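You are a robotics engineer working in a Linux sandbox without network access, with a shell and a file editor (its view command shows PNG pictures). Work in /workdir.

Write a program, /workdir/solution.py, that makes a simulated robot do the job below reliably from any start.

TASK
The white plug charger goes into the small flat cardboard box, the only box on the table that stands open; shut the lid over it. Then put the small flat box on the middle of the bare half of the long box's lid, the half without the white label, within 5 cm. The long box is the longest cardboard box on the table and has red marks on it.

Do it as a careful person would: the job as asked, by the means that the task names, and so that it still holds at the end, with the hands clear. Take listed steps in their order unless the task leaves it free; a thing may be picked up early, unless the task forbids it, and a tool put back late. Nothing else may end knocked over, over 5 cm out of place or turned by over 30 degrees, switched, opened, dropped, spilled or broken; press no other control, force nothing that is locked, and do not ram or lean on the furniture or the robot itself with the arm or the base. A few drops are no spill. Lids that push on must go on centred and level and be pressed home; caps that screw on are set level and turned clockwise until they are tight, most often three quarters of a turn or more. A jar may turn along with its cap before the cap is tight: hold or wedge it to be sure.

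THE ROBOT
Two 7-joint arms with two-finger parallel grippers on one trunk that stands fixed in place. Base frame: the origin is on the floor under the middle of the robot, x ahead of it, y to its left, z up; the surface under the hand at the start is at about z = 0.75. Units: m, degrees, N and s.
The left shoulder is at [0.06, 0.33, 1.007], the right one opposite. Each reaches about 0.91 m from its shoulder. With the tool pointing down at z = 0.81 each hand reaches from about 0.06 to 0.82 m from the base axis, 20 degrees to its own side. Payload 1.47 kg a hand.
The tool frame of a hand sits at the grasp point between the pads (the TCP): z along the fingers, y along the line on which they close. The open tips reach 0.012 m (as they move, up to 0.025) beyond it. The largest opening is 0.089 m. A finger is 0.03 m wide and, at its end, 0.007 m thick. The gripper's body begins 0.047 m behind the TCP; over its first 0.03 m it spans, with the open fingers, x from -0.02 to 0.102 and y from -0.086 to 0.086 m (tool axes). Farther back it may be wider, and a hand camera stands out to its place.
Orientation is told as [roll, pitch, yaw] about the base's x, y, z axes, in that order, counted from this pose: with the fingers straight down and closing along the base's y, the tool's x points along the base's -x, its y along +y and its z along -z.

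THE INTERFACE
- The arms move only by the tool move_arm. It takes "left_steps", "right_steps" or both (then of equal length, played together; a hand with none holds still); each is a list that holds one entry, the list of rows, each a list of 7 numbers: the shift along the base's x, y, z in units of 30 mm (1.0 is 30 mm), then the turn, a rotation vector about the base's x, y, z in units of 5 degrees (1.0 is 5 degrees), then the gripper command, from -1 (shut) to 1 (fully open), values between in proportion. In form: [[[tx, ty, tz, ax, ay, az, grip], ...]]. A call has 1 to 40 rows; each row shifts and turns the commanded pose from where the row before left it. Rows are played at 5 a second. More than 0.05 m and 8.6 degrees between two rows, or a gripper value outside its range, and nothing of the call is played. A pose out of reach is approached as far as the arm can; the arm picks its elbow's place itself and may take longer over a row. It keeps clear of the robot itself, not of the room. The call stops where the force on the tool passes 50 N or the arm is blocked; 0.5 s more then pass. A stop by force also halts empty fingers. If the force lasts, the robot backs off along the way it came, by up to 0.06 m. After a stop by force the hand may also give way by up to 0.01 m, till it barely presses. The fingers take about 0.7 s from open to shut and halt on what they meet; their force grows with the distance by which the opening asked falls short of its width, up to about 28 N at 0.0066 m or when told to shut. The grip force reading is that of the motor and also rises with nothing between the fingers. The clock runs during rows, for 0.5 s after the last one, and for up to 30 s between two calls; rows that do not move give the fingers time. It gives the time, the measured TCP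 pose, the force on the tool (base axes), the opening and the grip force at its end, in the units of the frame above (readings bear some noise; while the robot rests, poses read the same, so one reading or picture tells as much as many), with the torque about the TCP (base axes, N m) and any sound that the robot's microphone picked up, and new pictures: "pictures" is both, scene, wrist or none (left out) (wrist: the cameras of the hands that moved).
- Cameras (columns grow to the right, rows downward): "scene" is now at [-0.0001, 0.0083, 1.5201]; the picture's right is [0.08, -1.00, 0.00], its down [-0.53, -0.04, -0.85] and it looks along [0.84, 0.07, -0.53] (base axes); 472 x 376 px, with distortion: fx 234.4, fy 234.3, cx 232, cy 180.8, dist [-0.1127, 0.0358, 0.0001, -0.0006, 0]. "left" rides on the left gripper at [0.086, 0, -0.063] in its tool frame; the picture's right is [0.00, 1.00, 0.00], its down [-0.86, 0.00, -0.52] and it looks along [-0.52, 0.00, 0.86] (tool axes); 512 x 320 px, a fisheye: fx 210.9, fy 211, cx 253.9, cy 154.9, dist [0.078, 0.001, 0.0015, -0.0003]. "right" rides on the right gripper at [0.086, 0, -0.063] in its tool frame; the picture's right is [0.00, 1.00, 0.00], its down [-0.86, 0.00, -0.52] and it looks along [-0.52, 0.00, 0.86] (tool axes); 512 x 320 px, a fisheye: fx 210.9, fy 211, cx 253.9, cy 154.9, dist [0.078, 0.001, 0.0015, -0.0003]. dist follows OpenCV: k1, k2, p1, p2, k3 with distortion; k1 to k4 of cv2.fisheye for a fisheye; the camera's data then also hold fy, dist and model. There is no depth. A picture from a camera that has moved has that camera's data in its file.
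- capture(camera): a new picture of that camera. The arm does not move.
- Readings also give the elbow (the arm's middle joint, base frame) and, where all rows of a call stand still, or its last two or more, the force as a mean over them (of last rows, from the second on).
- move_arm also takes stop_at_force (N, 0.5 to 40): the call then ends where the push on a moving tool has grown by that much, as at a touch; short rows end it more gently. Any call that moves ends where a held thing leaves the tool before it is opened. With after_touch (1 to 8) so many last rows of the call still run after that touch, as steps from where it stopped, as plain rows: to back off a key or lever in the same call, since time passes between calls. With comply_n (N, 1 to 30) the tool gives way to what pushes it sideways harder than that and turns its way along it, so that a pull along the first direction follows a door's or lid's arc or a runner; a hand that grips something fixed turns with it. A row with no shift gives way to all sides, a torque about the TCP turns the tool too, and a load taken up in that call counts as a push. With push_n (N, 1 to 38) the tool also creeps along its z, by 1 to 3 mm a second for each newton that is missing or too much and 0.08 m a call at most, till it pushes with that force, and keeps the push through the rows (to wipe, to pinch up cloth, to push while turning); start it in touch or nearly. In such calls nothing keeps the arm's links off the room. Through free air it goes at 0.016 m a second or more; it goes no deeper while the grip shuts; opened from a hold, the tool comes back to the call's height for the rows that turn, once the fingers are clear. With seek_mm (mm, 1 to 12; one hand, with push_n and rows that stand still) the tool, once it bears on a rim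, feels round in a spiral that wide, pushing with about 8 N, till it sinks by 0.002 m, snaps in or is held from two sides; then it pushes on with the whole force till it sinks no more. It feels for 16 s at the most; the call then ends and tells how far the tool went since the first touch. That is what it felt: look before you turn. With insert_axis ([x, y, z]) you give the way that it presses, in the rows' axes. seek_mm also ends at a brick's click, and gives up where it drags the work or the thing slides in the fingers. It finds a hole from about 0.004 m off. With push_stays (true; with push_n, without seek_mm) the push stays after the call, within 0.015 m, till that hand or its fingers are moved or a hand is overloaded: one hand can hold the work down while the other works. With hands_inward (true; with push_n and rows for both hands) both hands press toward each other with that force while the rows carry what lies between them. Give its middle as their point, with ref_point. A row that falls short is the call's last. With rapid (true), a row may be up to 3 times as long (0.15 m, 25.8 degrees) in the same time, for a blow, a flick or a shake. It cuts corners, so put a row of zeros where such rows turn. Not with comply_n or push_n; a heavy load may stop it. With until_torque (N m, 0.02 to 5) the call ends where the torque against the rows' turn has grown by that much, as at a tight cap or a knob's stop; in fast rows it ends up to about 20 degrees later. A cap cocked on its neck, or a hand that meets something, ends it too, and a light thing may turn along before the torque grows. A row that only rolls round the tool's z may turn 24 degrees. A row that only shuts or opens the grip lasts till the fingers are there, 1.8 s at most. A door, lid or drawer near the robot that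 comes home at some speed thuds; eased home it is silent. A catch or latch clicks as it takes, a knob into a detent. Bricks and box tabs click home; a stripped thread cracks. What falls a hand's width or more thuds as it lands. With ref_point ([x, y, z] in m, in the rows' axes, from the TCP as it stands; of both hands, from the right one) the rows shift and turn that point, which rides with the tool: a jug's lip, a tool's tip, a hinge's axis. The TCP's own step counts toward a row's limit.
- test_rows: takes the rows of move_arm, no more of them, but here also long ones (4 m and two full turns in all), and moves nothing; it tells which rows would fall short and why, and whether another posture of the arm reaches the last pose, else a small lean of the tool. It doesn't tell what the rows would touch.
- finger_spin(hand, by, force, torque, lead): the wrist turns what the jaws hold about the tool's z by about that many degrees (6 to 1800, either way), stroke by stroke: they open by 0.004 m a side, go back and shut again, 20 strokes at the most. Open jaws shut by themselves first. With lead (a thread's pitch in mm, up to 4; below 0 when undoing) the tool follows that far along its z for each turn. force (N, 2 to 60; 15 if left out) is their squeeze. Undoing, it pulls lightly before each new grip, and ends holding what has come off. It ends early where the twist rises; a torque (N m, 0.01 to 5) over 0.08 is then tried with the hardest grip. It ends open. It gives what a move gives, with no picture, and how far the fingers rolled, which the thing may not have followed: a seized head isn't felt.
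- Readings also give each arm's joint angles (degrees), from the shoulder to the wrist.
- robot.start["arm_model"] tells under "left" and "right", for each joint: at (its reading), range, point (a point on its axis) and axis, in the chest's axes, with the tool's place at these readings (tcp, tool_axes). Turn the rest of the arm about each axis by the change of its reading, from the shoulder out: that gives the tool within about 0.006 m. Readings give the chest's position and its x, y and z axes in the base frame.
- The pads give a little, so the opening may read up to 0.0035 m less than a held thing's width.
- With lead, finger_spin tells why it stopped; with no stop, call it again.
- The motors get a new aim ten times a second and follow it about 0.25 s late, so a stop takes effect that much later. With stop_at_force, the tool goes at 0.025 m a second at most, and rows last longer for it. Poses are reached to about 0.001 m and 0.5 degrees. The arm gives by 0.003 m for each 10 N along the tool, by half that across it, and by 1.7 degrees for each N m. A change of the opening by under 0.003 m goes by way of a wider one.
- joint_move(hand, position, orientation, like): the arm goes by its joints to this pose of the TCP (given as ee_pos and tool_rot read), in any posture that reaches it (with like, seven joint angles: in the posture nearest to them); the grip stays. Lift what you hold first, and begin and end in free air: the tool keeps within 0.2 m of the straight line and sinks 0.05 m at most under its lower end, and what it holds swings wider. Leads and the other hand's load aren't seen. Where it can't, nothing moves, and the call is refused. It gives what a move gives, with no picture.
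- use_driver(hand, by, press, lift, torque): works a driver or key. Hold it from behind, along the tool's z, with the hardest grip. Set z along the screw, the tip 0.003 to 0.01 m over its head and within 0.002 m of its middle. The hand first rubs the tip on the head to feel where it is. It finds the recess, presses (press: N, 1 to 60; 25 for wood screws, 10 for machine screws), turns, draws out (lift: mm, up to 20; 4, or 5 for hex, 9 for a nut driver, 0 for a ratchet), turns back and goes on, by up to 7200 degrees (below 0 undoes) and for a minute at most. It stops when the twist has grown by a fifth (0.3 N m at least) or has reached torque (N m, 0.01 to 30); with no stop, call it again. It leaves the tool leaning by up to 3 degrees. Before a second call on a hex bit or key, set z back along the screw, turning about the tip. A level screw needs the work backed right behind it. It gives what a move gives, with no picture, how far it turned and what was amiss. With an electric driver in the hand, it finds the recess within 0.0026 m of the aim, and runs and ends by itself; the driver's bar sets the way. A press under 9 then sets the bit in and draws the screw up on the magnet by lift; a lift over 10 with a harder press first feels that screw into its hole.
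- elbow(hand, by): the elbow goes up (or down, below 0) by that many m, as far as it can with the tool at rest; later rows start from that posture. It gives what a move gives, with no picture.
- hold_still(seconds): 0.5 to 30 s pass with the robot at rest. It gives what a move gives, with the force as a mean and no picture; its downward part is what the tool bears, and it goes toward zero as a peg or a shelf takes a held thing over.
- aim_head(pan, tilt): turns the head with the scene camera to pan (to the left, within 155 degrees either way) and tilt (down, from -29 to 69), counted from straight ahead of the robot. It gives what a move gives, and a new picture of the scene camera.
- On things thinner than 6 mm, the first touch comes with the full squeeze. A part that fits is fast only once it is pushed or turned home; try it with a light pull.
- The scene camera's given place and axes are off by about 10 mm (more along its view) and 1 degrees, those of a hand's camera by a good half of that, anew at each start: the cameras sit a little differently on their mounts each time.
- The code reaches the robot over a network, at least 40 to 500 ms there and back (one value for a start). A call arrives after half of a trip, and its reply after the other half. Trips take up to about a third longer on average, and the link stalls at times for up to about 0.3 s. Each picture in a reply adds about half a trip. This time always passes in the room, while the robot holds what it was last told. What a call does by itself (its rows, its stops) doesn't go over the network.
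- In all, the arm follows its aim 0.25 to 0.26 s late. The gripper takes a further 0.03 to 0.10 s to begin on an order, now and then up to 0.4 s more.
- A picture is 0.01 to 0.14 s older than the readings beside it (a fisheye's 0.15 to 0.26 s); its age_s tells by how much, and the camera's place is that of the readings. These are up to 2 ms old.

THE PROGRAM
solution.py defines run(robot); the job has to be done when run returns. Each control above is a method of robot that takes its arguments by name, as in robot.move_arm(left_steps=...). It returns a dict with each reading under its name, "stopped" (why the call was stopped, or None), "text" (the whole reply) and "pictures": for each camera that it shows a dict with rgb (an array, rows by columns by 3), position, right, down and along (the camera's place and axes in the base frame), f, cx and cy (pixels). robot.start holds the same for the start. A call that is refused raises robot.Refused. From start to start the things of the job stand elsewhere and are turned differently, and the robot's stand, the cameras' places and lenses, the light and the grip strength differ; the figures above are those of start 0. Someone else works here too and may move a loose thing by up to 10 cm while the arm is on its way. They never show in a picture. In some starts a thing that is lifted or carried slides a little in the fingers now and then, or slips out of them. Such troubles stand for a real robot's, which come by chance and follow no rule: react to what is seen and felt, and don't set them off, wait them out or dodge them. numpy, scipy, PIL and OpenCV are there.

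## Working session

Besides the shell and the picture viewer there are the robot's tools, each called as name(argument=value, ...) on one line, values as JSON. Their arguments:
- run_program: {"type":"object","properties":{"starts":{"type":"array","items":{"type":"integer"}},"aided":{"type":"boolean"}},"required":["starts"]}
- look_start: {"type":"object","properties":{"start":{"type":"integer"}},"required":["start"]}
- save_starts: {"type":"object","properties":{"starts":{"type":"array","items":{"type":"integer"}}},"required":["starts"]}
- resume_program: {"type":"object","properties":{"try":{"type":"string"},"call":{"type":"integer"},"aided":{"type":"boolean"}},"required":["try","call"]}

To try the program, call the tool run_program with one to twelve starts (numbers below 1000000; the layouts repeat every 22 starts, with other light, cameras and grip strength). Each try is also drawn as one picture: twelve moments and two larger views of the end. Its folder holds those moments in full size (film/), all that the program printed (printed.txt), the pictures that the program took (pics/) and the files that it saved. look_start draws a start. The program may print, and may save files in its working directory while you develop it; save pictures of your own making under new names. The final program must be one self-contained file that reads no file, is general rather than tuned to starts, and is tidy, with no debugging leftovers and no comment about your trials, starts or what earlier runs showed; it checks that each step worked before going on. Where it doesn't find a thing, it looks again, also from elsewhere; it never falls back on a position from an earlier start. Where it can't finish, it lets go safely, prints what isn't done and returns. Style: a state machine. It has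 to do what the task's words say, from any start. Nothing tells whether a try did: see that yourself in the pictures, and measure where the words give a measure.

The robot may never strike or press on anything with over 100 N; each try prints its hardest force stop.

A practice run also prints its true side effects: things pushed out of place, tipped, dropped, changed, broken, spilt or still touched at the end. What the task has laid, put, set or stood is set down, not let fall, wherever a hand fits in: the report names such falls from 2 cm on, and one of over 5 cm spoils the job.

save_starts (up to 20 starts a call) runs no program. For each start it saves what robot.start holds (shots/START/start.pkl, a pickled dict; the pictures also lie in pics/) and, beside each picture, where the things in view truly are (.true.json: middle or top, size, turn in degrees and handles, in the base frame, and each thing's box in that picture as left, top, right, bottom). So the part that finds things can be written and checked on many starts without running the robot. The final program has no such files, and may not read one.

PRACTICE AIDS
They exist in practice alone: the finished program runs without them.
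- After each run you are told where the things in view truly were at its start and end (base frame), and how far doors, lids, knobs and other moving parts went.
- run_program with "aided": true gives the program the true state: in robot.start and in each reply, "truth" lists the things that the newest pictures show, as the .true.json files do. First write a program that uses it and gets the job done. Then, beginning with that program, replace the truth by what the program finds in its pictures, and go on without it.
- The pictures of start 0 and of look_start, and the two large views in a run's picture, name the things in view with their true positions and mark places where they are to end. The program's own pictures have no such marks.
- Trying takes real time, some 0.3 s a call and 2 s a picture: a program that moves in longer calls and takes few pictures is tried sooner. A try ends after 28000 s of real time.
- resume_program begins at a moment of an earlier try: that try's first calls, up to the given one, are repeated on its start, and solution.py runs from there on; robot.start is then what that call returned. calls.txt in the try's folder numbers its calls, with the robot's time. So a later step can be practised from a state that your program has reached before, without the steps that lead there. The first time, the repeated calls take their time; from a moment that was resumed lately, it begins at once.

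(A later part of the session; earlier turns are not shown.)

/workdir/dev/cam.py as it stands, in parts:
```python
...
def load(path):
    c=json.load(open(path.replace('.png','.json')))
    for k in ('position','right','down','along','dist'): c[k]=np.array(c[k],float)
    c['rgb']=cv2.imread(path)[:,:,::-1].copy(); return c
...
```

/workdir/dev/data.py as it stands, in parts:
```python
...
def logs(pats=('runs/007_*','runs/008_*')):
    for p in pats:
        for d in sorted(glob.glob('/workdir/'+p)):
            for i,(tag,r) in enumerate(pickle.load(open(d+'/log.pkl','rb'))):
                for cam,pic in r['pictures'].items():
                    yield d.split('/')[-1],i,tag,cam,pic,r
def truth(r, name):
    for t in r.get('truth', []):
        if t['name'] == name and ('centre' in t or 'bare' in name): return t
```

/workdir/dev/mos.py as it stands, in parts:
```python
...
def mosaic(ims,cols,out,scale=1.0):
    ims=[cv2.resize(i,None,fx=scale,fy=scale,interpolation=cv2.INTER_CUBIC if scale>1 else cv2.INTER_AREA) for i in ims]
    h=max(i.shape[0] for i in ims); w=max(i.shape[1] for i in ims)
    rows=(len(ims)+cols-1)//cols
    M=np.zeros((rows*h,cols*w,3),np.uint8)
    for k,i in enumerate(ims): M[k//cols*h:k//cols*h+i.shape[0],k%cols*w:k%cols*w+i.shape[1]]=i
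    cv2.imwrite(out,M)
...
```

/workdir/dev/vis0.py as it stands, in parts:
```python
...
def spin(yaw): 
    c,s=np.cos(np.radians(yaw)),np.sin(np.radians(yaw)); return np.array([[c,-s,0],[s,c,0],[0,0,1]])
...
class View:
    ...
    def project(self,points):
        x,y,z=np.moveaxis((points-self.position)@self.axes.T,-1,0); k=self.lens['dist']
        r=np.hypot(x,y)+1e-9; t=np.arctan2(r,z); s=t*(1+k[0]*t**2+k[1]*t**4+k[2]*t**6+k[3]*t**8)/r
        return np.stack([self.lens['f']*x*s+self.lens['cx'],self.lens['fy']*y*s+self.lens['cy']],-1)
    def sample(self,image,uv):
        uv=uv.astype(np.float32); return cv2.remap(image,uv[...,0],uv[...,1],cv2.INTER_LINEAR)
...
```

View /tmp/a.png

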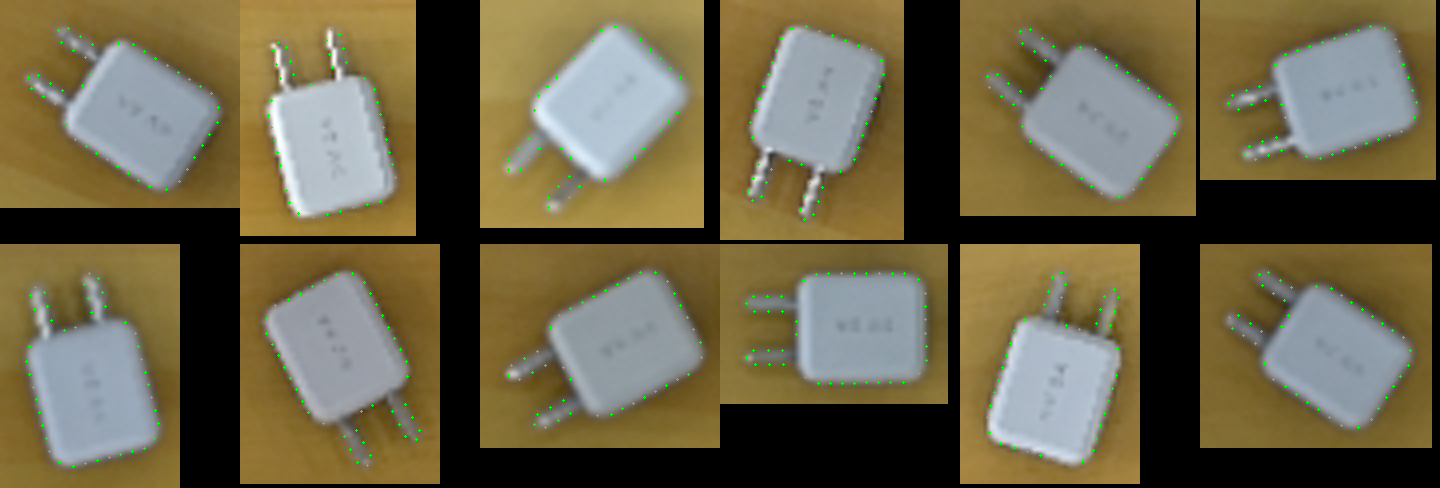

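```bash
cd /workdir; ls; ls dev runs; cat dev/kin.py dev/mot.py dev/e5.py
```

```text
dev
pics
runs
shots
solution.py
src
start0
dev:
ba.pkl
ba.py
base.py
cam.py
data.py
e1.py
e2.py
e3.py
e4.py
e5.py
fing.py
fing2.py
kin.py
mos.py
mot.py
vis0.py

runs:
002_start9
003_start9
004_start9
005_start9
006_start9
007_start3
007_start7
008_start0
008_start1
008_start10
008_start2
008_start29
008_start4
008_start5
008_start6
008_start8
008_start9
import numpy as np
from scipy.spatial.transform import Rotation
class Chain:
    def __init__(self, start, hand):
        model = start["arm_model"][hand]
        chest, axes = np.array(start["chest position"]), np.array(start["chest axes"])
        self.zero = np.radians(model["at"])
        self.low, self.high = np.radians(model["range"]).T
        self.points = np.array(model["point"]) @ axes + chest
        self.axes = np.array(model["axis"]) @ axes
        self.axes /= np.linalg.norm(self.axes, axis=1)[:, None]
        self.tcp = np.array(model["tcp"]) @ axes + chest
        self.tool = (np.array(model["tool_axes"]) @ axes).T
        self.cross = np.cross(np.eye(3), self.axes[:, None])
    def forward(self, q):
        turn, shift = np.tile(np.eye(3), (len(q), 1, 1)), np.zeros((len(q), 3))
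        points, axes = [], []
        for i, angle in enumerate((q - self.zero).T[:, :, None, None]):
            points.append(turn @ self.points[i] + shift)
            axes.append(turn @ self.axes[i])
            turn = turn @ (np.eye(3) + np.sin(angle) * self.cross[i] + (1 - np.cos(angle)) * self.cross[i] @ self.cross[i])
            shift = points[-1] - turn @ self.points[i]
        return turn @ self.tcp + shift, turn @ self.tool, np.stack(points, 1), np.stack(axes, 1)
    def solve(self, q, position, rotation, steps, pull=None):
        for k in range(steps + 1):
            p, r, points, axes = self.forward(q)
            error = np.hstack([position - p, 0.25 * Rotation.from_matrix(rotation @ r.transpose(0, 2, 1)).as_rotvec()])
            if k == steps: break
            jac = np.concatenate([np.cross(axes, p[:, None] - points), 0.25 * axes], 2)
            inverse = jac @ np.linalg.inv(jac.transpose(0, 2, 1) @ jac + 1e-4 * np.eye(6))
            move = (inverse @ error[..., None])[..., 0]
            q = q + move / np.maximum(1, np.abs(move).max(1, keepdims=True) / 0.4)
        return q, np.linalg.norm(error, axis=1)
import numpy as np, pickle
from scipy.spatial.transform import Rotation
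DOWN = np.diag([1.0, -1.0, -1.0]); REFERENCE = np.diag([-1.0, 1.0, -1.0])
def attitude(pose):
    pose = np.asarray(pose, float)
    angles = (pose[..., 3:6] * [1, -1, 1]).reshape(-1, 3)
    return (Rotation.from_euler("ZYX", angles, degrees=True).as_matrix() @ DOWN).reshape(pose.shape[:-1] + (3, 3))
class Arm:
    def __init__(self, robot, hand):
        self.robot, self.hand, self.chain = robot, hand, Chain(robot.start, hand)
        self.reply = robot.start; self.grip = 1.0
        self.aim = self.measured()
    def measured(self):
        r = Rotation.from_euler("xyz", self.reply[self.hand + "_tool_rot"], degrees=True).as_matrix() @ REFERENCE
        return np.r_[self.reply[self.hand + "_ee_pos"], Rotation.from_matrix(r @ DOWN).as_euler("ZYX", degrees=True) * [1, -1, 1]]
    def joints(self): return np.radians(self.reply[self.hand + "_joint angles"])
    def travel(self, pose):
        pose = np.array(pose, float); c = self.chain
        side = c.axes[0, 2]
        az = np.degrees(np.arctan2(pose[1] - c.points[0, 1], pose[0] - c.points[0, 0]))
        seeds = np.radians([[side * (az - s), 25, side * s, 100, 0, 60, j] for s in (-50, -25, 0, 25, 50) for j in (-120, 0, 120)])
        q, e = c.solve(seeds, pose[:3], attitude(pose), 25)
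        q = (q + np.pi) % (2 * np.pi) - np.pi
        margin = np.degrees(np.minimum(q - c.low, c.high - q).min(1))
        _, _, P, A = c.forward(q)
        house = (P[:, 3] + 0.075 * A[:, 3])[:, 1]
        cost = 1e4 * e + np.maximum(0, 20 - margin) + np.abs(q[:, 2]) + np.abs(q[:, 4]) + 0.2 * np.abs(q - self.joints()).sum(1) + 300 * np.maximum(0, house - 0.39)
        k = cost.argmin()
        rpy = Rotation.from_matrix(attitude(pose) @ REFERENCE).as_euler("xyz", degrees=True)
        try:
            self.reply = self.robot.joint_move(hand=self.hand, position=pose[:3].tolist(), orientation=rpy.tolist(), like=np.degrees(q[k]).tolist())
        except self.robot.Refused as ex:
            print('refused', self.hand, pose, ex); return False
        self.aim = pose
        if self.reply['stopped'] or 'leant' in self.reply['text']: print(self.hand, pose.round(3).tolist(), 'cost %.1f' % cost[k], 'plan', np.degrees(q[k]).round().tolist(), 'got', self.reply[self.hand + "_joint angles"], self.reply['stopped'], [l for l in self.reply['text'].split('\n') if 'lean' in l])
        return True
    def look(self, grip=1.0):
        self.reply = self.robot.move_arm(**{self.hand + "_steps": [[[0, 0, 0, 0, 0, 0, grip]] * 2]}, pictures="wrist")
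        return self.reply
def truth(r, name):
    for t in r.get('truth', []):
        if t['name'] == name and ('centre' in t or 'bare' in name): return t
def run(robot):
    L, R = Arm(robot, 'left'), Arm(robot, 'right'); log = []
    def over(xy, z, heading, pitch=31):
        h = np.radians(heading); d = np.array([np.cos(h), np.sin(h)])
        return np.r_[np.array(xy[:2]) - 0.07 * d, z, heading, pitch, 0]
    if robot.start['left_elbow'][1] > 0.40:
        L.reply = robot.elbow(hand='left', by=0.15); print(L.reply['text'])
    L.travel([0.45, 0.25, 1.12, -20, 10, 0]); R.reply = L.reply
    R.travel([0.45, -0.45, 1.10, 0, 15, 0])
    r = robot.aim_head(pan=-5, tilt=48); log.append(('scene', r))
    log.append(('park', L.look())); log.append(('park', R.look()))
    box = truth(r, 'small flat box')['centre']; ch = truth(r, 'plug charger')['centre']; goal = truth(r, 'bare front half of the long box lid')['top']
    az = lambda p, y: np.degrees(np.arctan2(p[1] - y, p[0] - 0.06))
    R.travel(over(ch, 0.95, az(ch, -0.33))); r = R.look(); log.append(('charger', r))
    ch = (truth(r, 'plug charger') or {'centre': ch})['centre']
    R.travel(over(ch, 0.90, az(ch, -0.33) - 40)); log.append(('charger', R.look()))
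    R.travel(over(ch, 0.96, az(ch, -0.33) + 45, 20)); log.append(('charger', R.look()))
    for dh, z, p in ((0, 0.95, 31), (55, 0.93, 20), (-50, 0.94, 31)):
        R.travel(over(box, z, az(box, -0.33) + dh, p)); r = R.look(); log.append(('box', r))
        box = (truth(r, 'small flat box') or {'centre': box})['centre']
    R.travel([0.45, -0.45, 1.10, 0, 15, 0]); L.reply = R.reply
    for dh, z, p in ((0, 0.95, 31), (-50, 0.94, 31), (45, 0.96, 20)):
        L.travel(over(box, z, az(box, 0.33) + dh, p)); log.append(('box', L.look()))
    L.travel(over(goal, 0.99, az(goal, 0.33), 40)); log.append(('long', L.look()))
    L.travel([0.45, 0.25, 1.12, -20, 10, 0])
    pickle.dump(log, open('log.pkl', 'wb'))
```

```bash
cd /workdir; cat dev/vis0.py dev/ba.py dev/data.py dev/cam.py dev/fing2.py
```

```text
import numpy as np, cv2
from scipy.spatial.transform import Rotation
from scipy.optimize import least_squares
TABLE=0.75
def spin(yaw): 
    c,s=np.cos(np.radians(yaw)),np.sin(np.radians(yaw)); return np.array([[c,-s,0],[s,c,0],[0,0,1]])
def cuboid(x,y,z): return np.array([[a,b,c] for a in x for b in y for c in z],float)
class View:
    def __init__(self, picture, mount=np.zeros(6)):
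        self.lens=picture
        self.rgb=picture['rgb'].astype(np.float32)
        self.yellow=self.rgb[...,0]-self.rgb[...,2]
        self.set(mount)
    def set(self,mount):
        p=self.lens; axes=np.array([p['right'],p['down'],p['along']])
        self.position=p['position']+mount[:3]@axes
        self.axes=Rotation.from_rotvec(mount[3:]).as_matrix().T@axes
    def project(self,points):
        x,y,z=np.moveaxis((points-self.position)@self.axes.T,-1,0); k=self.lens['dist']
        r=np.hypot(x,y)+1e-9; t=np.arctan2(r,z); s=t*(1+k[0]*t**2+k[1]*t**4+k[2]*t**6+k[3]*t**8)/r
        return np.stack([self.lens['f']*x*s+self.lens['cx'],self.lens['fy']*y*s+self.lens['cy']],-1)
    def sample(self,image,uv):
        uv=uv.astype(np.float32); return cv2.remap(image,uv[...,0],uv[...,1],cv2.INTER_LINEAR)
    def outline(self,parts,spacing=3.0):
        allv=np.vstack(parts); a=allv.mean(0)-self.position; a/=np.linalg.norm(a)
        u=np.cross(a,[0.3,0.9,0.1]); u/=np.linalg.norm(u); B=np.array([u,np.cross(a,u),a])
        flat=lambda P:(lambda q:q[:,:2]/q[:,2:])((P-self.position)@B.T)
        F=flat(allv).astype(np.float32); uv=self.project(allv); off=np.cumsum([0]+[len(p) for p in parts])
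        hulls=[cv2.convexHull(F[o:e],returnPoints=False).ravel()+o for o,e in zip(off,off[1:])]
        W=[];D=[];own=[]
        for n,h in enumerate(hulls):
            for i,j in zip(h,np.roll(h,-1)):
                m=int(np.linalg.norm(uv[i]-uv[j])/spacing)
                for t in (np.arange(m)+0.5)/max(m,1):
                    w=np.zeros(len(allv)); w[i]=1-t; w[j]=t; W.append(w); D.append(allv[j]-allv[i]); own.append(n)
        W=np.array(W); P=W@allv; D=np.array(D); f=flat(P); keep=np.ones(len(P),bool); own=np.array(own)
        for n,h in enumerate(hulls):
            e=np.roll(F[h],-1,0)-F[h]; e/=np.linalg.norm(e,axis=1)[:,None]+1e-12; d=f[:,None]-F[h]
            inside=(e[:,0]*d[...,1]-e[:,1]*d[...,0]).min(1)>-2.0/self.lens['f']
            keep&=~inside|(own==n)
        t=self.project(P+0.01*D)-self.project(P); t/=np.linalg.norm(t,axis=1)[:,None]
        return W[keep],np.stack([t[:,1],-t[:,0]],1)[keep]
    def edges(self,uv,n,reach):
        s=np.arange(-reach-2,reach+2.01,0.5)
        pr=self.sample(self.yellow,uv[:,None]+s[:,None]*n[:,None])
        step=pr[:,6:]+pr[:,5:-1]-pr[:,1:-5]-pr[:,:-6]; s=s[3:-3]
        k=np.clip(step.argmax(1),1,len(s)-2); i=np.arange(len(k))
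        a,b,c=step[i,k-1],step[i,k],step[i,k+1]
        off=s[k]+0.25*np.clip((a-c)/np.minimum(a-2*b+c,-1e-6),-2,2)
        return off,b/2/np.maximum(pr[i,k+6],15)
def small_box(p,d):
    x,y,yaw,lid=p; L,Wd,H,hy,hz,ll,lw,fl,fw,fp=d
    body=cuboid((-L/2,L/2),(-Wd/2,Wd/2),(0,H))
    c,s=np.cos(np.radians(lid)),np.sin(np.radians(lid)); Rl=np.array([[1,0,0],[0,c,s],[0,-s,c]])
    top=cuboid((-lw/2,lw/2),(-ll,0),(-0.001,0.001))@Rl.T+[0,hy,hz]
    flap=cuboid((-fw/2,fw/2),(-fp-0.001,-fp+0.001),(-fl,0))@Rl.T+[0,hy,hz]
    return [q@spin(yaw).T+[x,y,TABLE] for q in (body,top,flap)]
def draw(v,parts,s=4,pad=25):
    W,n=v.outline(parts); uv=v.project(W@np.vstack(parts)); lo=np.maximum(uv.min(0).astype(int)-pad,0); hi=uv.max(0).astype(int)+pad
    im=v.rgb[lo[1]:hi[1],lo[0]:hi[0],::-1]; im=cv2.resize((255*(im/255)**0.6).astype(np.uint8),None,fx=s,fy=s,interpolation=cv2.INTER_CUBIC)
    for q in (uv-lo+0.5)*s-0.5: cv2.circle(im,(int(round(q[0])),int(round(q[1]))),1,(0,255,0),-1)
    return im
import sys; sys.path.insert(0,'/workdir/dev')
from data import *; from vis0 import *; from mos import mosaic
np.set_printoptions(precision=2,suppress=True,linewidth=170)
V=[];runs=[];T={}
for d,i,tag,cam,pic,r in logs():
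    if tag=='box':
        if d not in runs: runs.append(d)
        t=truth(r,'small flat box'); T[d]=[t['centre'][0],t['centre'][1],t['yaw'],95]
        V.append((runs.index(d),int(cam=='right'),View(pic)))
N=len(runs); d0=np.array([.116,.082,.034,.039,.035,.082,.116,.012,.104,.077])
def unpack(x): return d0+x[:10]/1000, x[10:10+N*12].reshape(N,2,6)*[.001,.001,.001,.00175,.00175,.00175], x[10+N*12:].reshape(N,4)*[.001,.001,1,1]+[T[d] for d in runs]
x=np.zeros(10+N*16)
from scipy.sparse import lil_matrix
for reach in (14,8,4,2.5,2.5):
    D,M,P=unpack(x); obs=[]
    for k,c,v in V:
        v.set(M[k,c]); parts=small_box(P[k],D); W,n=v.outline(parts); uv=v.project(W@np.vstack(parts)); off,con=v.edges(uv,n,reach); g=con>0.3
        obs.append((W[g],n[g],(uv+n*off[:,None])[g]))
    def res(x):
        D,M,P=unpack(x); out=[]
        for (k,c,v),(W,n,t) in zip(V,obs):
            v.set(M[k,c]); out.append(((v.project(W@np.vstack(small_box(P[k],D)))-t)*n).sum(1))
        return np.concatenate(out+[x[:10]*0.3,x[10:10+N*12]/5,(x[10+N*12:].reshape(N,4)*[2,2,2,10]).ravel()])
    S=lil_matrix((len(res(x)),len(x))); o=0
    for (k,c,v),(W,n,t) in zip(V,obs):
        S[o:o+len(W),:10]=1; S[o:o+len(W),10+k*12+c*6:16+k*12+c*6]=1; S[o:o+len(W),10+N*12+k*4:14+N*12+k*4]=1; o+=len(W)
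    for j in range(len(x)): S[o+j,j]=1
    r=least_squares(res,x,jac_sparsity=S,loss='soft_l1',f_scale=0.5,max_nfev=15,x_scale='jac'); x=r.x
    print(reach,np.median(np.abs(r.fun[:o])),np.sqrt(np.mean(r.fun[:o]**2)),o)
D,M,P=unpack(x); print(D*1000)
for k in range(N): print(runs[k],x[10:10+N*12].reshape(N,12)[k],x[10+N*12:].reshape(N,4)[k])
pickle.dump((D,{(runs[k],c):M[k,i] for k in range(N) for i,c in enumerate(('left','right'))},dict(zip(runs,P))),open('/workdir/dev/ba.pkl','wb'))
ims=[]
for k,c,v in V[::9]:
    v.set(M[k,c]); ims.append(draw(v,small_box(P[k],D),2.6,10))
mosaic(ims,4,'/tmp/a.png')
import pickle, glob, numpy as np
def logs(pats=('runs/007_*','runs/008_*')):
    for p in pats:
        for d in sorted(glob.glob('/workdir/'+p)):
            for i,(tag,r) in enumerate(pickle.load(open(d+'/log.pkl','rb'))):
                for cam,pic in r['pictures'].items():
                    yield d.split('/')[-1],i,tag,cam,pic,r
def truth(r, name):
    for t in r.get('truth', []):
        if t['name'] == name and ('centre' in t or 'bare' in name): return t
import numpy as np, cv2, json
def load(path):
    c=json.load(open(path.replace('.png','.json')))
    for k in ('position','right','down','along','dist'): c[k]=np.array(c[k],float)
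    c['rgb']=cv2.imread(path)[:,:,::-1].copy(); return c
def K(c): return np.array([[c['f'],0,c['cx']],[0,c['fy'],c['cy']],[0,0,1]])
def axes(c): return np.array([c['right'],c['down'],c['along']])
def ray(c,uv):
    uv=np.array(uv,float).reshape(-1,2)
    if c['model']=='fisheye':
        x=(uv[:,0]-c['cx'])/c['f']; y=(uv[:,1]-c['cy'])/c['fy']; r=np.hypot(x,y)+1e-12; t=r.copy(); k=c['dist']
        for _ in range(12): t=r/(1+k[0]*t**2+k[1]*t**4+k[2]*t**6+k[3]*t**8)
        d=np.stack([np.sin(t)*x/r,np.sin(t)*y/r,np.cos(t)],1)
    else:
        n=cv2.undistortPoints(uv.reshape(-1,1,2),K(c),c['dist']).reshape(-1,2); d=np.c_[n,np.ones(len(n))]; d/=np.linalg.norm(d,axis=1)[:,None]
    return d@axes(c)
def proj(c,P):
    q=(np.array(P,float).reshape(-1,3)-c['position'])@axes(c).T; k=c['dist']
    if c['model']=='fisheye':
        r=np.hypot(q[:,0],q[:,1])+1e-12; t=np.arctan2(r,q[:,2]); s=t*(1+k[0]*t**2+k[1]*t**4+k[2]*t**6+k[3]*t**8)/r
        return np.stack([c['f']*q[:,0]*s+c['cx'],c['fy']*q[:,1]*s+c['cy']],1)
    return cv2.projectPoints(q,np.zeros(3),np.zeros(3),K(c),k)[0].reshape(-1,2)
def plane(c,uv,axis,val):
    d=ray(c,uv); t=(val-c['position'][axis])/d[:,axis]; return c['position']+d*t[:,None]
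def crop(c,x0,y0,x1,y1,s,gain=1.0,grid=10):
    im=np.clip(c['rgb'][y0:y1,x0:x1,::-1].astype(float)*gain,0,255).astype(np.uint8)
    im=cv2.resize(im,None,fx=s,fy=s,interpolation=cv2.INTER_CUBIC)
    if grid:
        for x in range((x0//grid+1)*grid,x1,grid):
            X=int((x-x0+.5)*s); cv2.line(im,(X,0),(X,6),(0,255,255),1); cv2.putText(im,str(x),(X-10,16),0,0.35,(0,255,255),1)
        for y in range((y0//grid+1)*grid,y1,grid):
            Y=int((y-y0+.5)*s); cv2.line(im,(0,Y),(6,Y),(0,255,255),1); cv2.putText(im,str(y),(8,Y+4),0,0.35,(0,255,255),1)
    return im
import sys; sys.path.insert(0,'/workdir/dev')
from data import *; from vis0 import *; from mos import mosaic; from base import rpy
from scipy.sparse import lil_matrix
np.set_printoptions(precision=2,suppress=True,linewidth=170)
D,M,P=pickle.load(open('/workdir/dev/ba.pkl','rb'))
V=[];keys=list(M)
for d,i,tag,cam,pic,r in logs():
    if tag=='box':
        V.append((keys.index((d,cam)),View(pic),rpy(*r[cam+'_tool_rot']),np.array(r[cam+'_ee_pos']),r[cam+'_grip_width']/2))
d0=np.array([.015,-.015,.001,.007,.0105,.008,.012,.001])
def fingers(d,R,p,w):
    out=[]
    for s in (-1,1):
        out+=[cuboid((d[0],d[1]),(s*(w+d[2]),s*(w+d[3])),(-0.026,d[4])),cuboid((-d[5],d[5]),(s*(w+.005),s*(w+d[6])),(-0.026,d[7]))]
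    return [q@R.T+p for q in out]
U=np.array([.001,.001,.001,.00175,.00175,.00175]); N=len(keys); x=np.zeros(8+6*N); M0=np.array([M[k] for k in keys])
for reach in (5,3,2,2):
    obs=[]
    for k,v,R,p,w in V:
        v.set(M0[k]+x[8:].reshape(N,6)[k]*U); parts=fingers(d0+x[:8]/1000,R,p,w); W,n=v.outline(parts); X=W@np.vstack(parts); uv=v.project(X); off,con=v.edges(uv,n,reach); g=(con>0.5)&(((X-p)@R)[:,2]>-0.024)
        obs.append((W[g],n[g],(uv+n*off[:,None])[g]))
    def res(x):
        out=[]
        for (k,v,R,p,w),(W,n,t) in zip(V,obs):
            v.set(M0[k]+x[8:].reshape(N,6)[k]*U); out.append(((v.project(W@np.vstack(fingers(d0+x[:8]/1000,R,p,w)))-t)*n).sum(1))
        return np.concatenate(out+[x[:8]*.3,(x[8:].reshape(N,6)*[1.5,1.5,1.5,1.5,1.5,1.5]).ravel()])
    S=lil_matrix((len(res(x)),len(x))); o=0
    for (k,*_),(W,n,t) in zip(V,obs):
        S[o:o+len(W),:8]=1; S[o:o+len(W),8+k*6:14+k*6]=1; o+=len(W)
    for j in range(len(x)): S[o+j,j]=1
    r=least_squares(res,x,jac_sparsity=S,loss='soft_l1',f_scale=0.5,max_nfev=15,x_scale='jac'); x=r.x
    print(reach,np.median(np.abs(r.fun[:o])),np.sqrt(np.mean(r.fun[:o]**2)),o)
print(d0*1000+x[:8]); print(x[8:].reshape(N,6).mean(0),x[8:].reshape(N,6).std(0))
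# charger
V=[];runs=[];T={}
for d,i,tag,cam,pic,r in logs():
    if tag=='charger':
        if d not in runs: runs.append(d)
        t=truth(r,'plug charger'); T[d]=[t['centre'][0],t['centre'][1],t['yaw']]
        V.append((runs.index(d),View(pic,M[d,cam])))
def charger(p,d):
    b0,b1,w,h,c,tip,py,pr=d
    body=np.vstack([cuboid((b0,b1),(c-w,w-c),(c,h-c)),cuboid((b0+c,b1-c),(-w,w),(c,h-c)),cuboid((b0+c,b1-c),(c-w,w-c),(0,h))])
    return [q@spin(p[2]).T+[p[0],p[1],TABLE] for q in [body]+[cuboid((b1-.002,tip),(s*py-pr,s*py+pr),(.012-pr,.012+pr)) for s in (-1,1)]]
d0=np.array([-.031,.014,.018,.024,.003,.031,.0095,.0018]); N=len(runs); x=np.zeros(8+3*N); P0=np.array([T[d] for d in runs]); U=[.001,.001,1]
for reach in (5,3,2,2):
    obs=[]
    for k,v in V:
        parts=charger(P0[k]+x[8:].reshape(N,3)[k]*U,d0+x[:8]/1000); W,n=v.outline(parts,1.5); uv=v.project(W@np.vstack(parts)); off,con=v.edges(uv,n,reach); g=(con>0.3)
        obs.append((W[g],n[g],(uv+n*off[:,None])[g]))
    def res(x):
        return np.concatenate([((v.project(W@np.vstack(charger(P0[k]+x[8:].reshape(N,3)[k]*U,d0+x[:8]/1000)))-t)*n).sum(1) for (k,v),(W,n,t) in zip(V,obs)]+[x[:8]*.5,x[8:]*2])
    r=least_squares(res,x,loss='soft_l1',f_scale=0.5,max_nfev=15,x_scale='jac'); x=r.x
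    print(reach,np.median(np.abs(r.fun)))
print(d0*1000+x[:8]); print(x[8:].reshape(N,3).std(0))
mosaic([draw(v,charger(P0[k]+x[8:].reshape(N,3)[k]*U,d0+x[:8]/1000),4,6) for k,v in V[::3]],6,'/tmp/a.png')
```

View /workdir/start0/pics/000_scene.png

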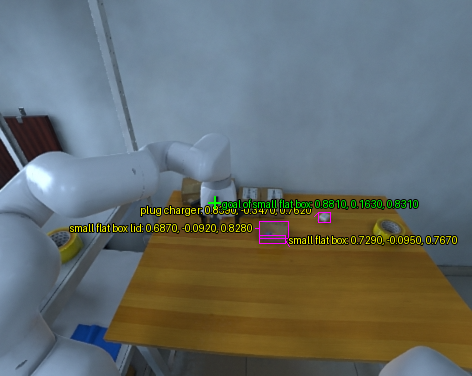

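```bash
cd /workdir; ls runs/008_start1 runs/008_start1/pics; cat dev/mos.py; python3 dev/mos.py /tmp/a.png 4 1.0 runs/00[78]_*/pics/*scene.png; ls runs/00[78]_*/pics/*scene.png | head -30
```

```text
runs/008_start1:
calls.txt
film
film.png
log.pkl
pics
printed.txt
solution.py

runs/008_start1/pics:
000_left.json
000_left.png
000_right.json
000_right.png
000_scene.json
000_scene.png
004_scene.json
004_scene.png
005_left.json
005_left.png
006_right.json
006_right.png
008_right.json
008_right.png
011_right.json
011_right.png
014_right.json
014_right.png
016_right.json
016_right.png
019_right.json
019_right.png
022_right.json
022_right.png
026_left.json
026_left.png
028_left.json
028_left.png
031_left.json
031_left.png
033_left.json
033_left.png
import sys,cv2,numpy as np
def mosaic(ims,cols,out,scale=1.0):
    ims=[cv2.resize(i,None,fx=scale,fy=scale,interpolation=cv2.INTER_CUBIC if scale>1 else cv2.INTER_AREA) for i in ims]
    h=max(i.shape[0] for i in ims); w=max(i.shape[1] for i in ims)
    rows=(len(ims)+cols-1)//cols
    M=np.zeros((rows*h,cols*w,3),np.uint8)
    for k,i in enumerate(ims): M[k//cols*h:k//cols*h+i.shape[0],k%cols*w:k%cols*w+i.shape[1]]=i
    cv2.imwrite(out,M)
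if __name__=='__main__':
    out,cols,scale=sys.argv[1],int(sys.argv[2]),float(sys.argv[3])
    ims=[]
    for f in sys.argv[4:]:
        i=cv2.imread(f); cv2.putText(i,'/'.join(f.split('/')[-3:]).replace('/pics','').replace('.png',''),(3,12),0,0.4,(255,255,255),1); ims.append(i)
    mosaic(ims,cols,out,scale)
runs/007_start3/pics/000_scene.png
runs/007_start3/pics/004_scene.png
runs/007_start7/pics/000_scene.png
runs/007_start7/pics/004_scene.png
runs/008_start0/pics/000_scene.png
runs/008_start0/pics/004_scene.png
runs/008_start1/pics/000_scene.png
runs/008_start1/pics/004_scene.png
runs/008_start10/pics/000_scene.png
runs/008_start10/pics/004_scene.png
runs/008_start2/pics/000_scene.png
runs/008_start2/pics/004_scene.png
runs/008_start29/pics/000_scene.png
runs/008_start29/pics/005_scene.png
runs/008_start4/pics/000_scene.png
runs/008_start4/pics/004_scene.png
runs/008_start5/pics/000_scene.png
runs/008_start5/pics/004_scene.png
runs/008_start6/pics/000_scene.png
runs/008_start6/pics/004_scene.png
runs/008_start8/pics/000_scene.png
runs/008_start8/pics/004_scene.png
runs/008_start9/pics/000_scene.png
runs/008_start9/pics/004_scene.png
```

```bash
cd /workdir; python3 - <<'E'
import sys; sys.path.insert(0,'dev')
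from mos import mosaic; import cv2,glob
fs=sorted(glob.glob('runs/00[78]_*/pics/00[45]_scene.png'))
ims=[]
for f in fs:
    i=cv2.imread(f)[60:300,60:440].copy(); cv2.putText(i,f.split('/')[1],(3,12),0,0.4,(255,255,255),1); ims.append(i)
mosaic(ims,4,'/tmp/a.png',1.2)
E
python3 dev/mos.py /tmp/b.png 3 1.0 runs/008_start1/pics/0{05_left,06_right,08_right,11_right,16_right,19_right,26_left,28_left,33_left}.png
```

```text
(no output)
```

View /tmp/a.png

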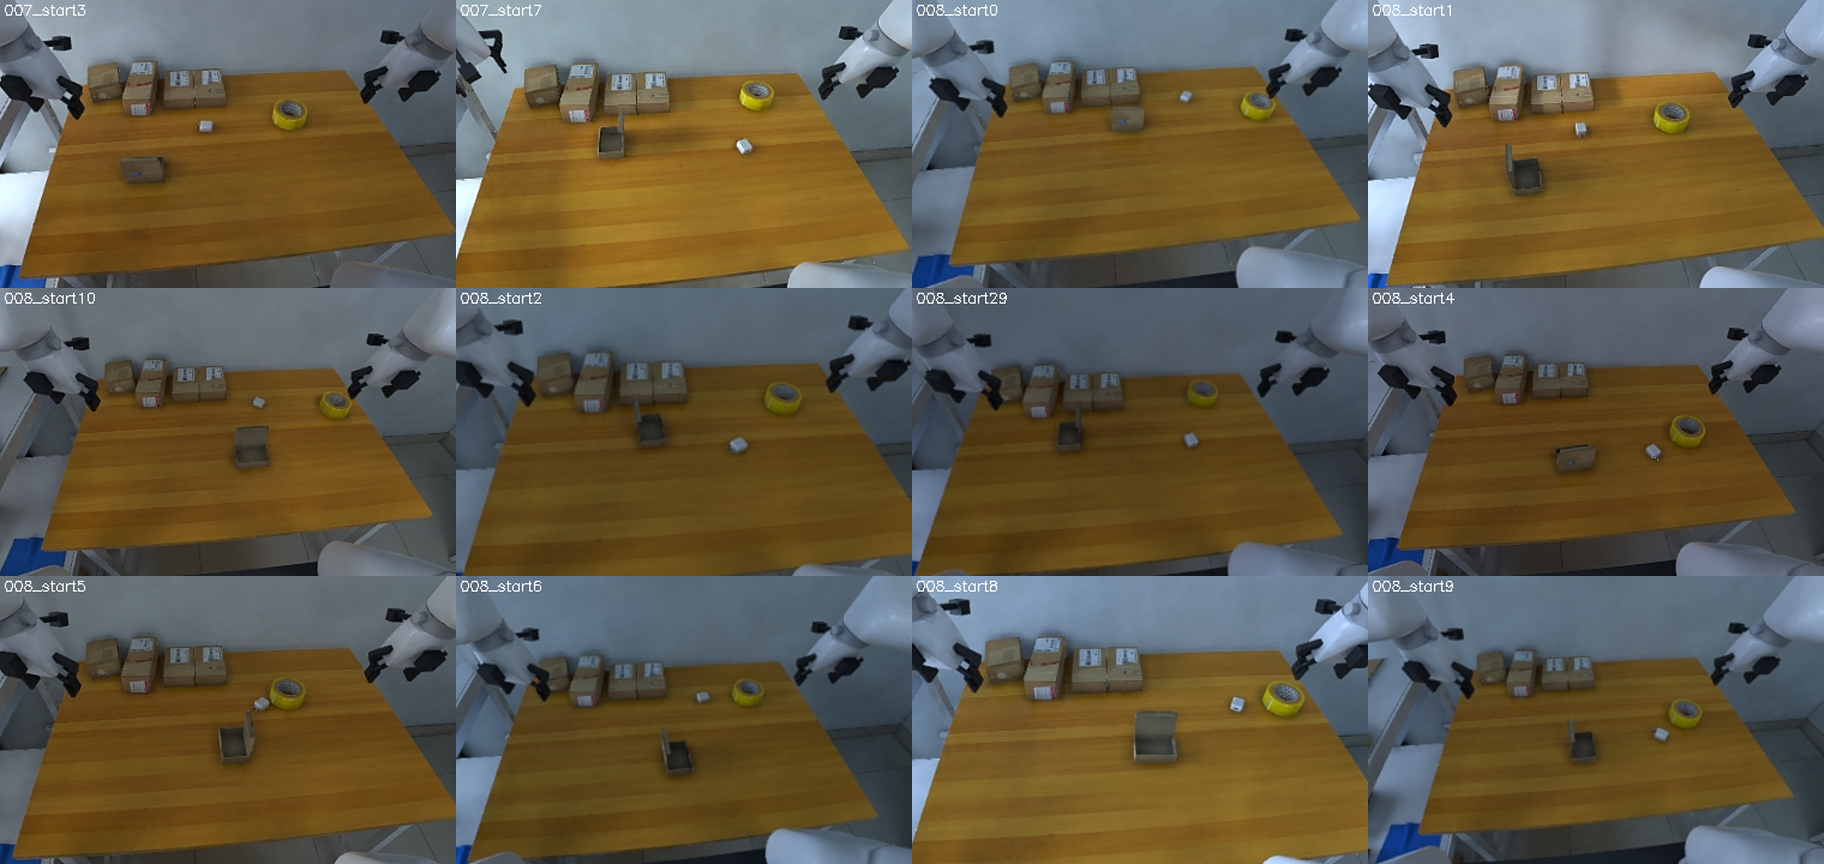

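View /tmp/b.png

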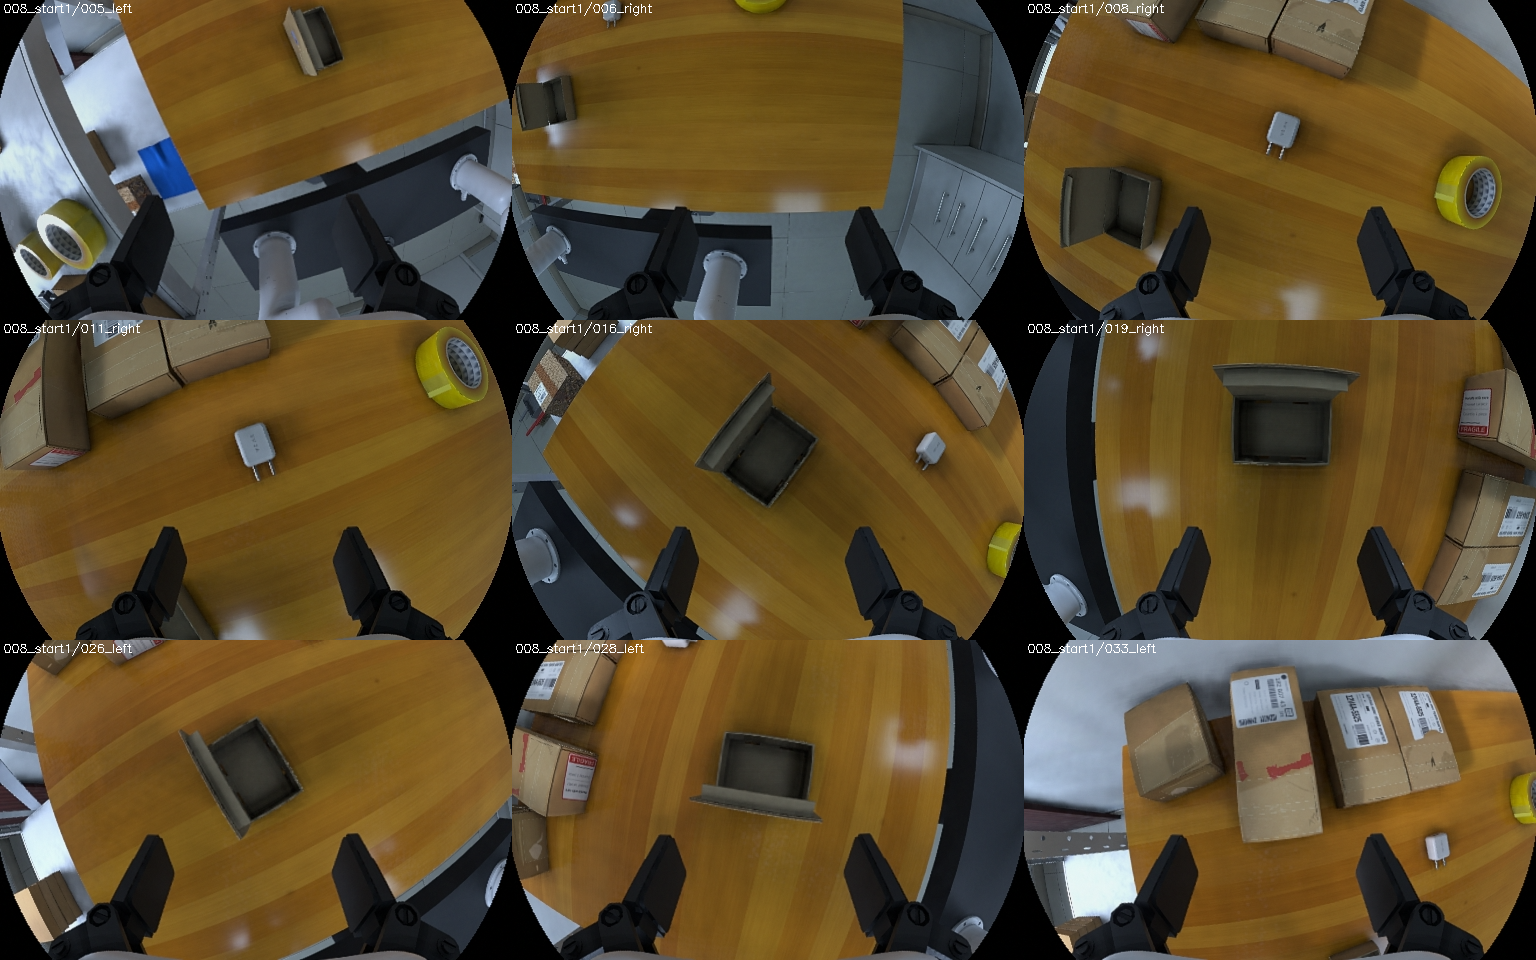

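```bash
cd /workdir; cat > dev/seg.py <<'E'
import sys; sys.path.insert(0,'/workdir/dev')
from data import *; from mos import mosaic; import cam as C, cv2
np.set_printoptions(precision=2,suppress=True,linewidth=170)
D,M,P=pickle.load(open('/workdir/dev/ba.pkl','rb'))
from vis0 import View, spin
tops=[]
for d,i,tag,cam,pic,r in logs():
    if tag=='long':
        v=View(pic,M[d,cam]); t=[t for t in r['truth'] if 'long' in t['name']]
        if not tops: print(t)
        g=truth(r,'bare front half of the long box lid')['top']
        xs,ys=np.meshgrid(np.arange(0.22,-0.11,-0.001),np.arange(0.1,-0.1,-0.001),indexing='ij')
        Pw=np.stack([xs,ys,0*xs],-1)@spin(-5).T+g
        im=v.sample(v.rgb,v.project(Pw)); tops.append((255*(im/255)**0.7).astype(np.uint8)[...,::-1])
mosaic(tops,6,'/tmp/a.png',1.2)
print(pickle.load(open('shots/0/start.pkl','rb'))['arm_model']['left']['range'])
r=pickle.load(open('runs/008_start1/log.pkl','rb'))[0][1]
for t in r['truth']: print({k:v for k,v in t.items() if k!='box'})
print({k:v for k,v in r['pictures']['scene'].items() if k!='rgb'}); print(list(r))
E
python3 dev/seg.py
```

```text
[{'name': 'bare front half of the long box lid', 'top': [0.881, 0.163, 0.831], 'size': [0.096, 0.116], 'yaw': -95.0}, {'name': 'long box lid', 'centre': [0.946, 0.154, 0.829], 'handles': [[0.942, 0.109, 0.829]], 'moves': 'turns', 'axis': [-1.0, 0.09, 0.0], 'pivot': [0.95, 0.206, 0.829], 'now': -0.0, 'shut_open': [0.0, 170.0]}, {'name': 'long box', 'centre': [0.946, 0.157, 0.789], 'size': [0.101, 0.254, 0.079], 'yaw': -95.0, 'tilt': 0, 'foot_top_z': [0.75, 0.829]}, {'name': 'small carton back long flap', 'centre': [1.011, 0.254, 0.809], 'handles': [[1.011, 0.254, 0.792]], 'moves': 'turns', 'axis': [-0.98, -0.19, 0.0], 'pivot': [1.011, 0.254, 0.826], 'now': 0.0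, 'shut_open': [0.0, 170.0]}, {'name': 'small carton front long flap', 'centre': [1.011, 0.254, 0.769], 'handles': [[1.011, 0.254, 0.786]], 'moves': 'turns', 'axis': [0.98, 0.19, 0.0], 'pivot': [1.011, 0.254, 0.751], 'now': -0.0, 'shut_open': [0.0, 170.0]}]
[[-175.0, 175.0], [-116.0, 118.0], [-175.0, 175.0], [-3.0, 181.0], [-175.0, 175.0], [-95.0, 178.0], [-175.0, 175.0]]
{'name': 'plug charger', 'centre': [0.725, -0.1, 0.762], 'size': [0.062, 0.036, 0.024], 'yaw': 180.0, 'tilt': 0, 'foot_top_z': [0.75, 0.774]}
{'name': 'small flat box', 'top': [0.544, 0.089, 0.753], 'size': [0.106, 0.072], 'yaw': 4.0}
{'name': 'small flat box lid', 'centre': [0.541, 0.131, 0.828], 'handles': [[0.541, 0.135, 0.863]], 'moves': 'turns', 'axis': [-1.0, -0.07, 0.0], 'pivot': [0.541, 0.128, 0.785], 'now': 95.0, 'shut_open': [0.0, 170.0]}
{'name': 'small flat box', 'centre': [0.544, 0.089, 0.767], 'size': [0.116, 0.082, 0.034], 'yaw': 4.0, 'tilt': 0, 'foot_top_z': [0.75, 0.784]}
{'name': 'bare front half of the long box lid', 'top': [0.881, 0.163, 0.831], 'size': [0.096, 0.116], 'yaw': -95.0}
{'name': 'free end of the full spare tape roll', 'centre': [0.424, 0.539, 0.984], 'moves': 'turns', 'axis': [0.0, 0.0, -1.0], 'pivot': [0.41, 0.54, 0.984], 'now': 0.0, 'shut_open': [-10.0, 178.0]}
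{'name': 'full spare tape roll', 'centre': [0.41, 0.6, 0.984], 'size': [0.12, 0.12, 0.048], 'yaw': -90.0, 'tilt': 0, 'foot_top_z': [0.96, 1.008]}
{'name': 'free end of the packing tape roll', 'centre': [0.731, -0.375, 0.774], 'moves': 'turns', 'axis': [0.0, 0.0, -1.0], 'pivot': [0.745, -0.374, 0.774], 'now': 0.0, 'shut_open': [-10.0, 178.0]}
{'name': 'packing tape roll', 'centre': [0.75, -0.434, 0.774], 'size': [0.12, 0.12, 0.048], 'yaw': -90.0, 'tilt': 0, 'foot_top_z': [0.75, 0.798]}
{'position': array([-0.01, -0.01,  1.49]), 'right': array([-0.09, -1.  ,  0.  ]), 'down': array([-0.74,  0.07, -0.67]), 'along': array([ 0.67, -0.06, -0.74]), 'f': 250.5, 'cx': 232.0, 'cy': 180.8, 'fy': 250.4, 'dist': array([-0.11,  0.04,  0.  , -0.  ,  0.  ]), 'model': 'radial', 'age_s': 0.04}
['stopped', 'text', 'time', 'left_ee_pos', 'left_tool_rot', 'left_ft_force', 'left_ft_torque', 'left_grip_width', 'left_finger_force', 'left_joint angles', 'left_elbow', 'right_ee_pos', 'right_tool_rot', 'right_ft_force', 'right_ft_torque', 'right_grip_width', 'right_finger_force', 'right_joint angles', 'right_elbow', 'chest position', 'chest axes', 'head pan, tilt', 'truth', 'pictures']
```

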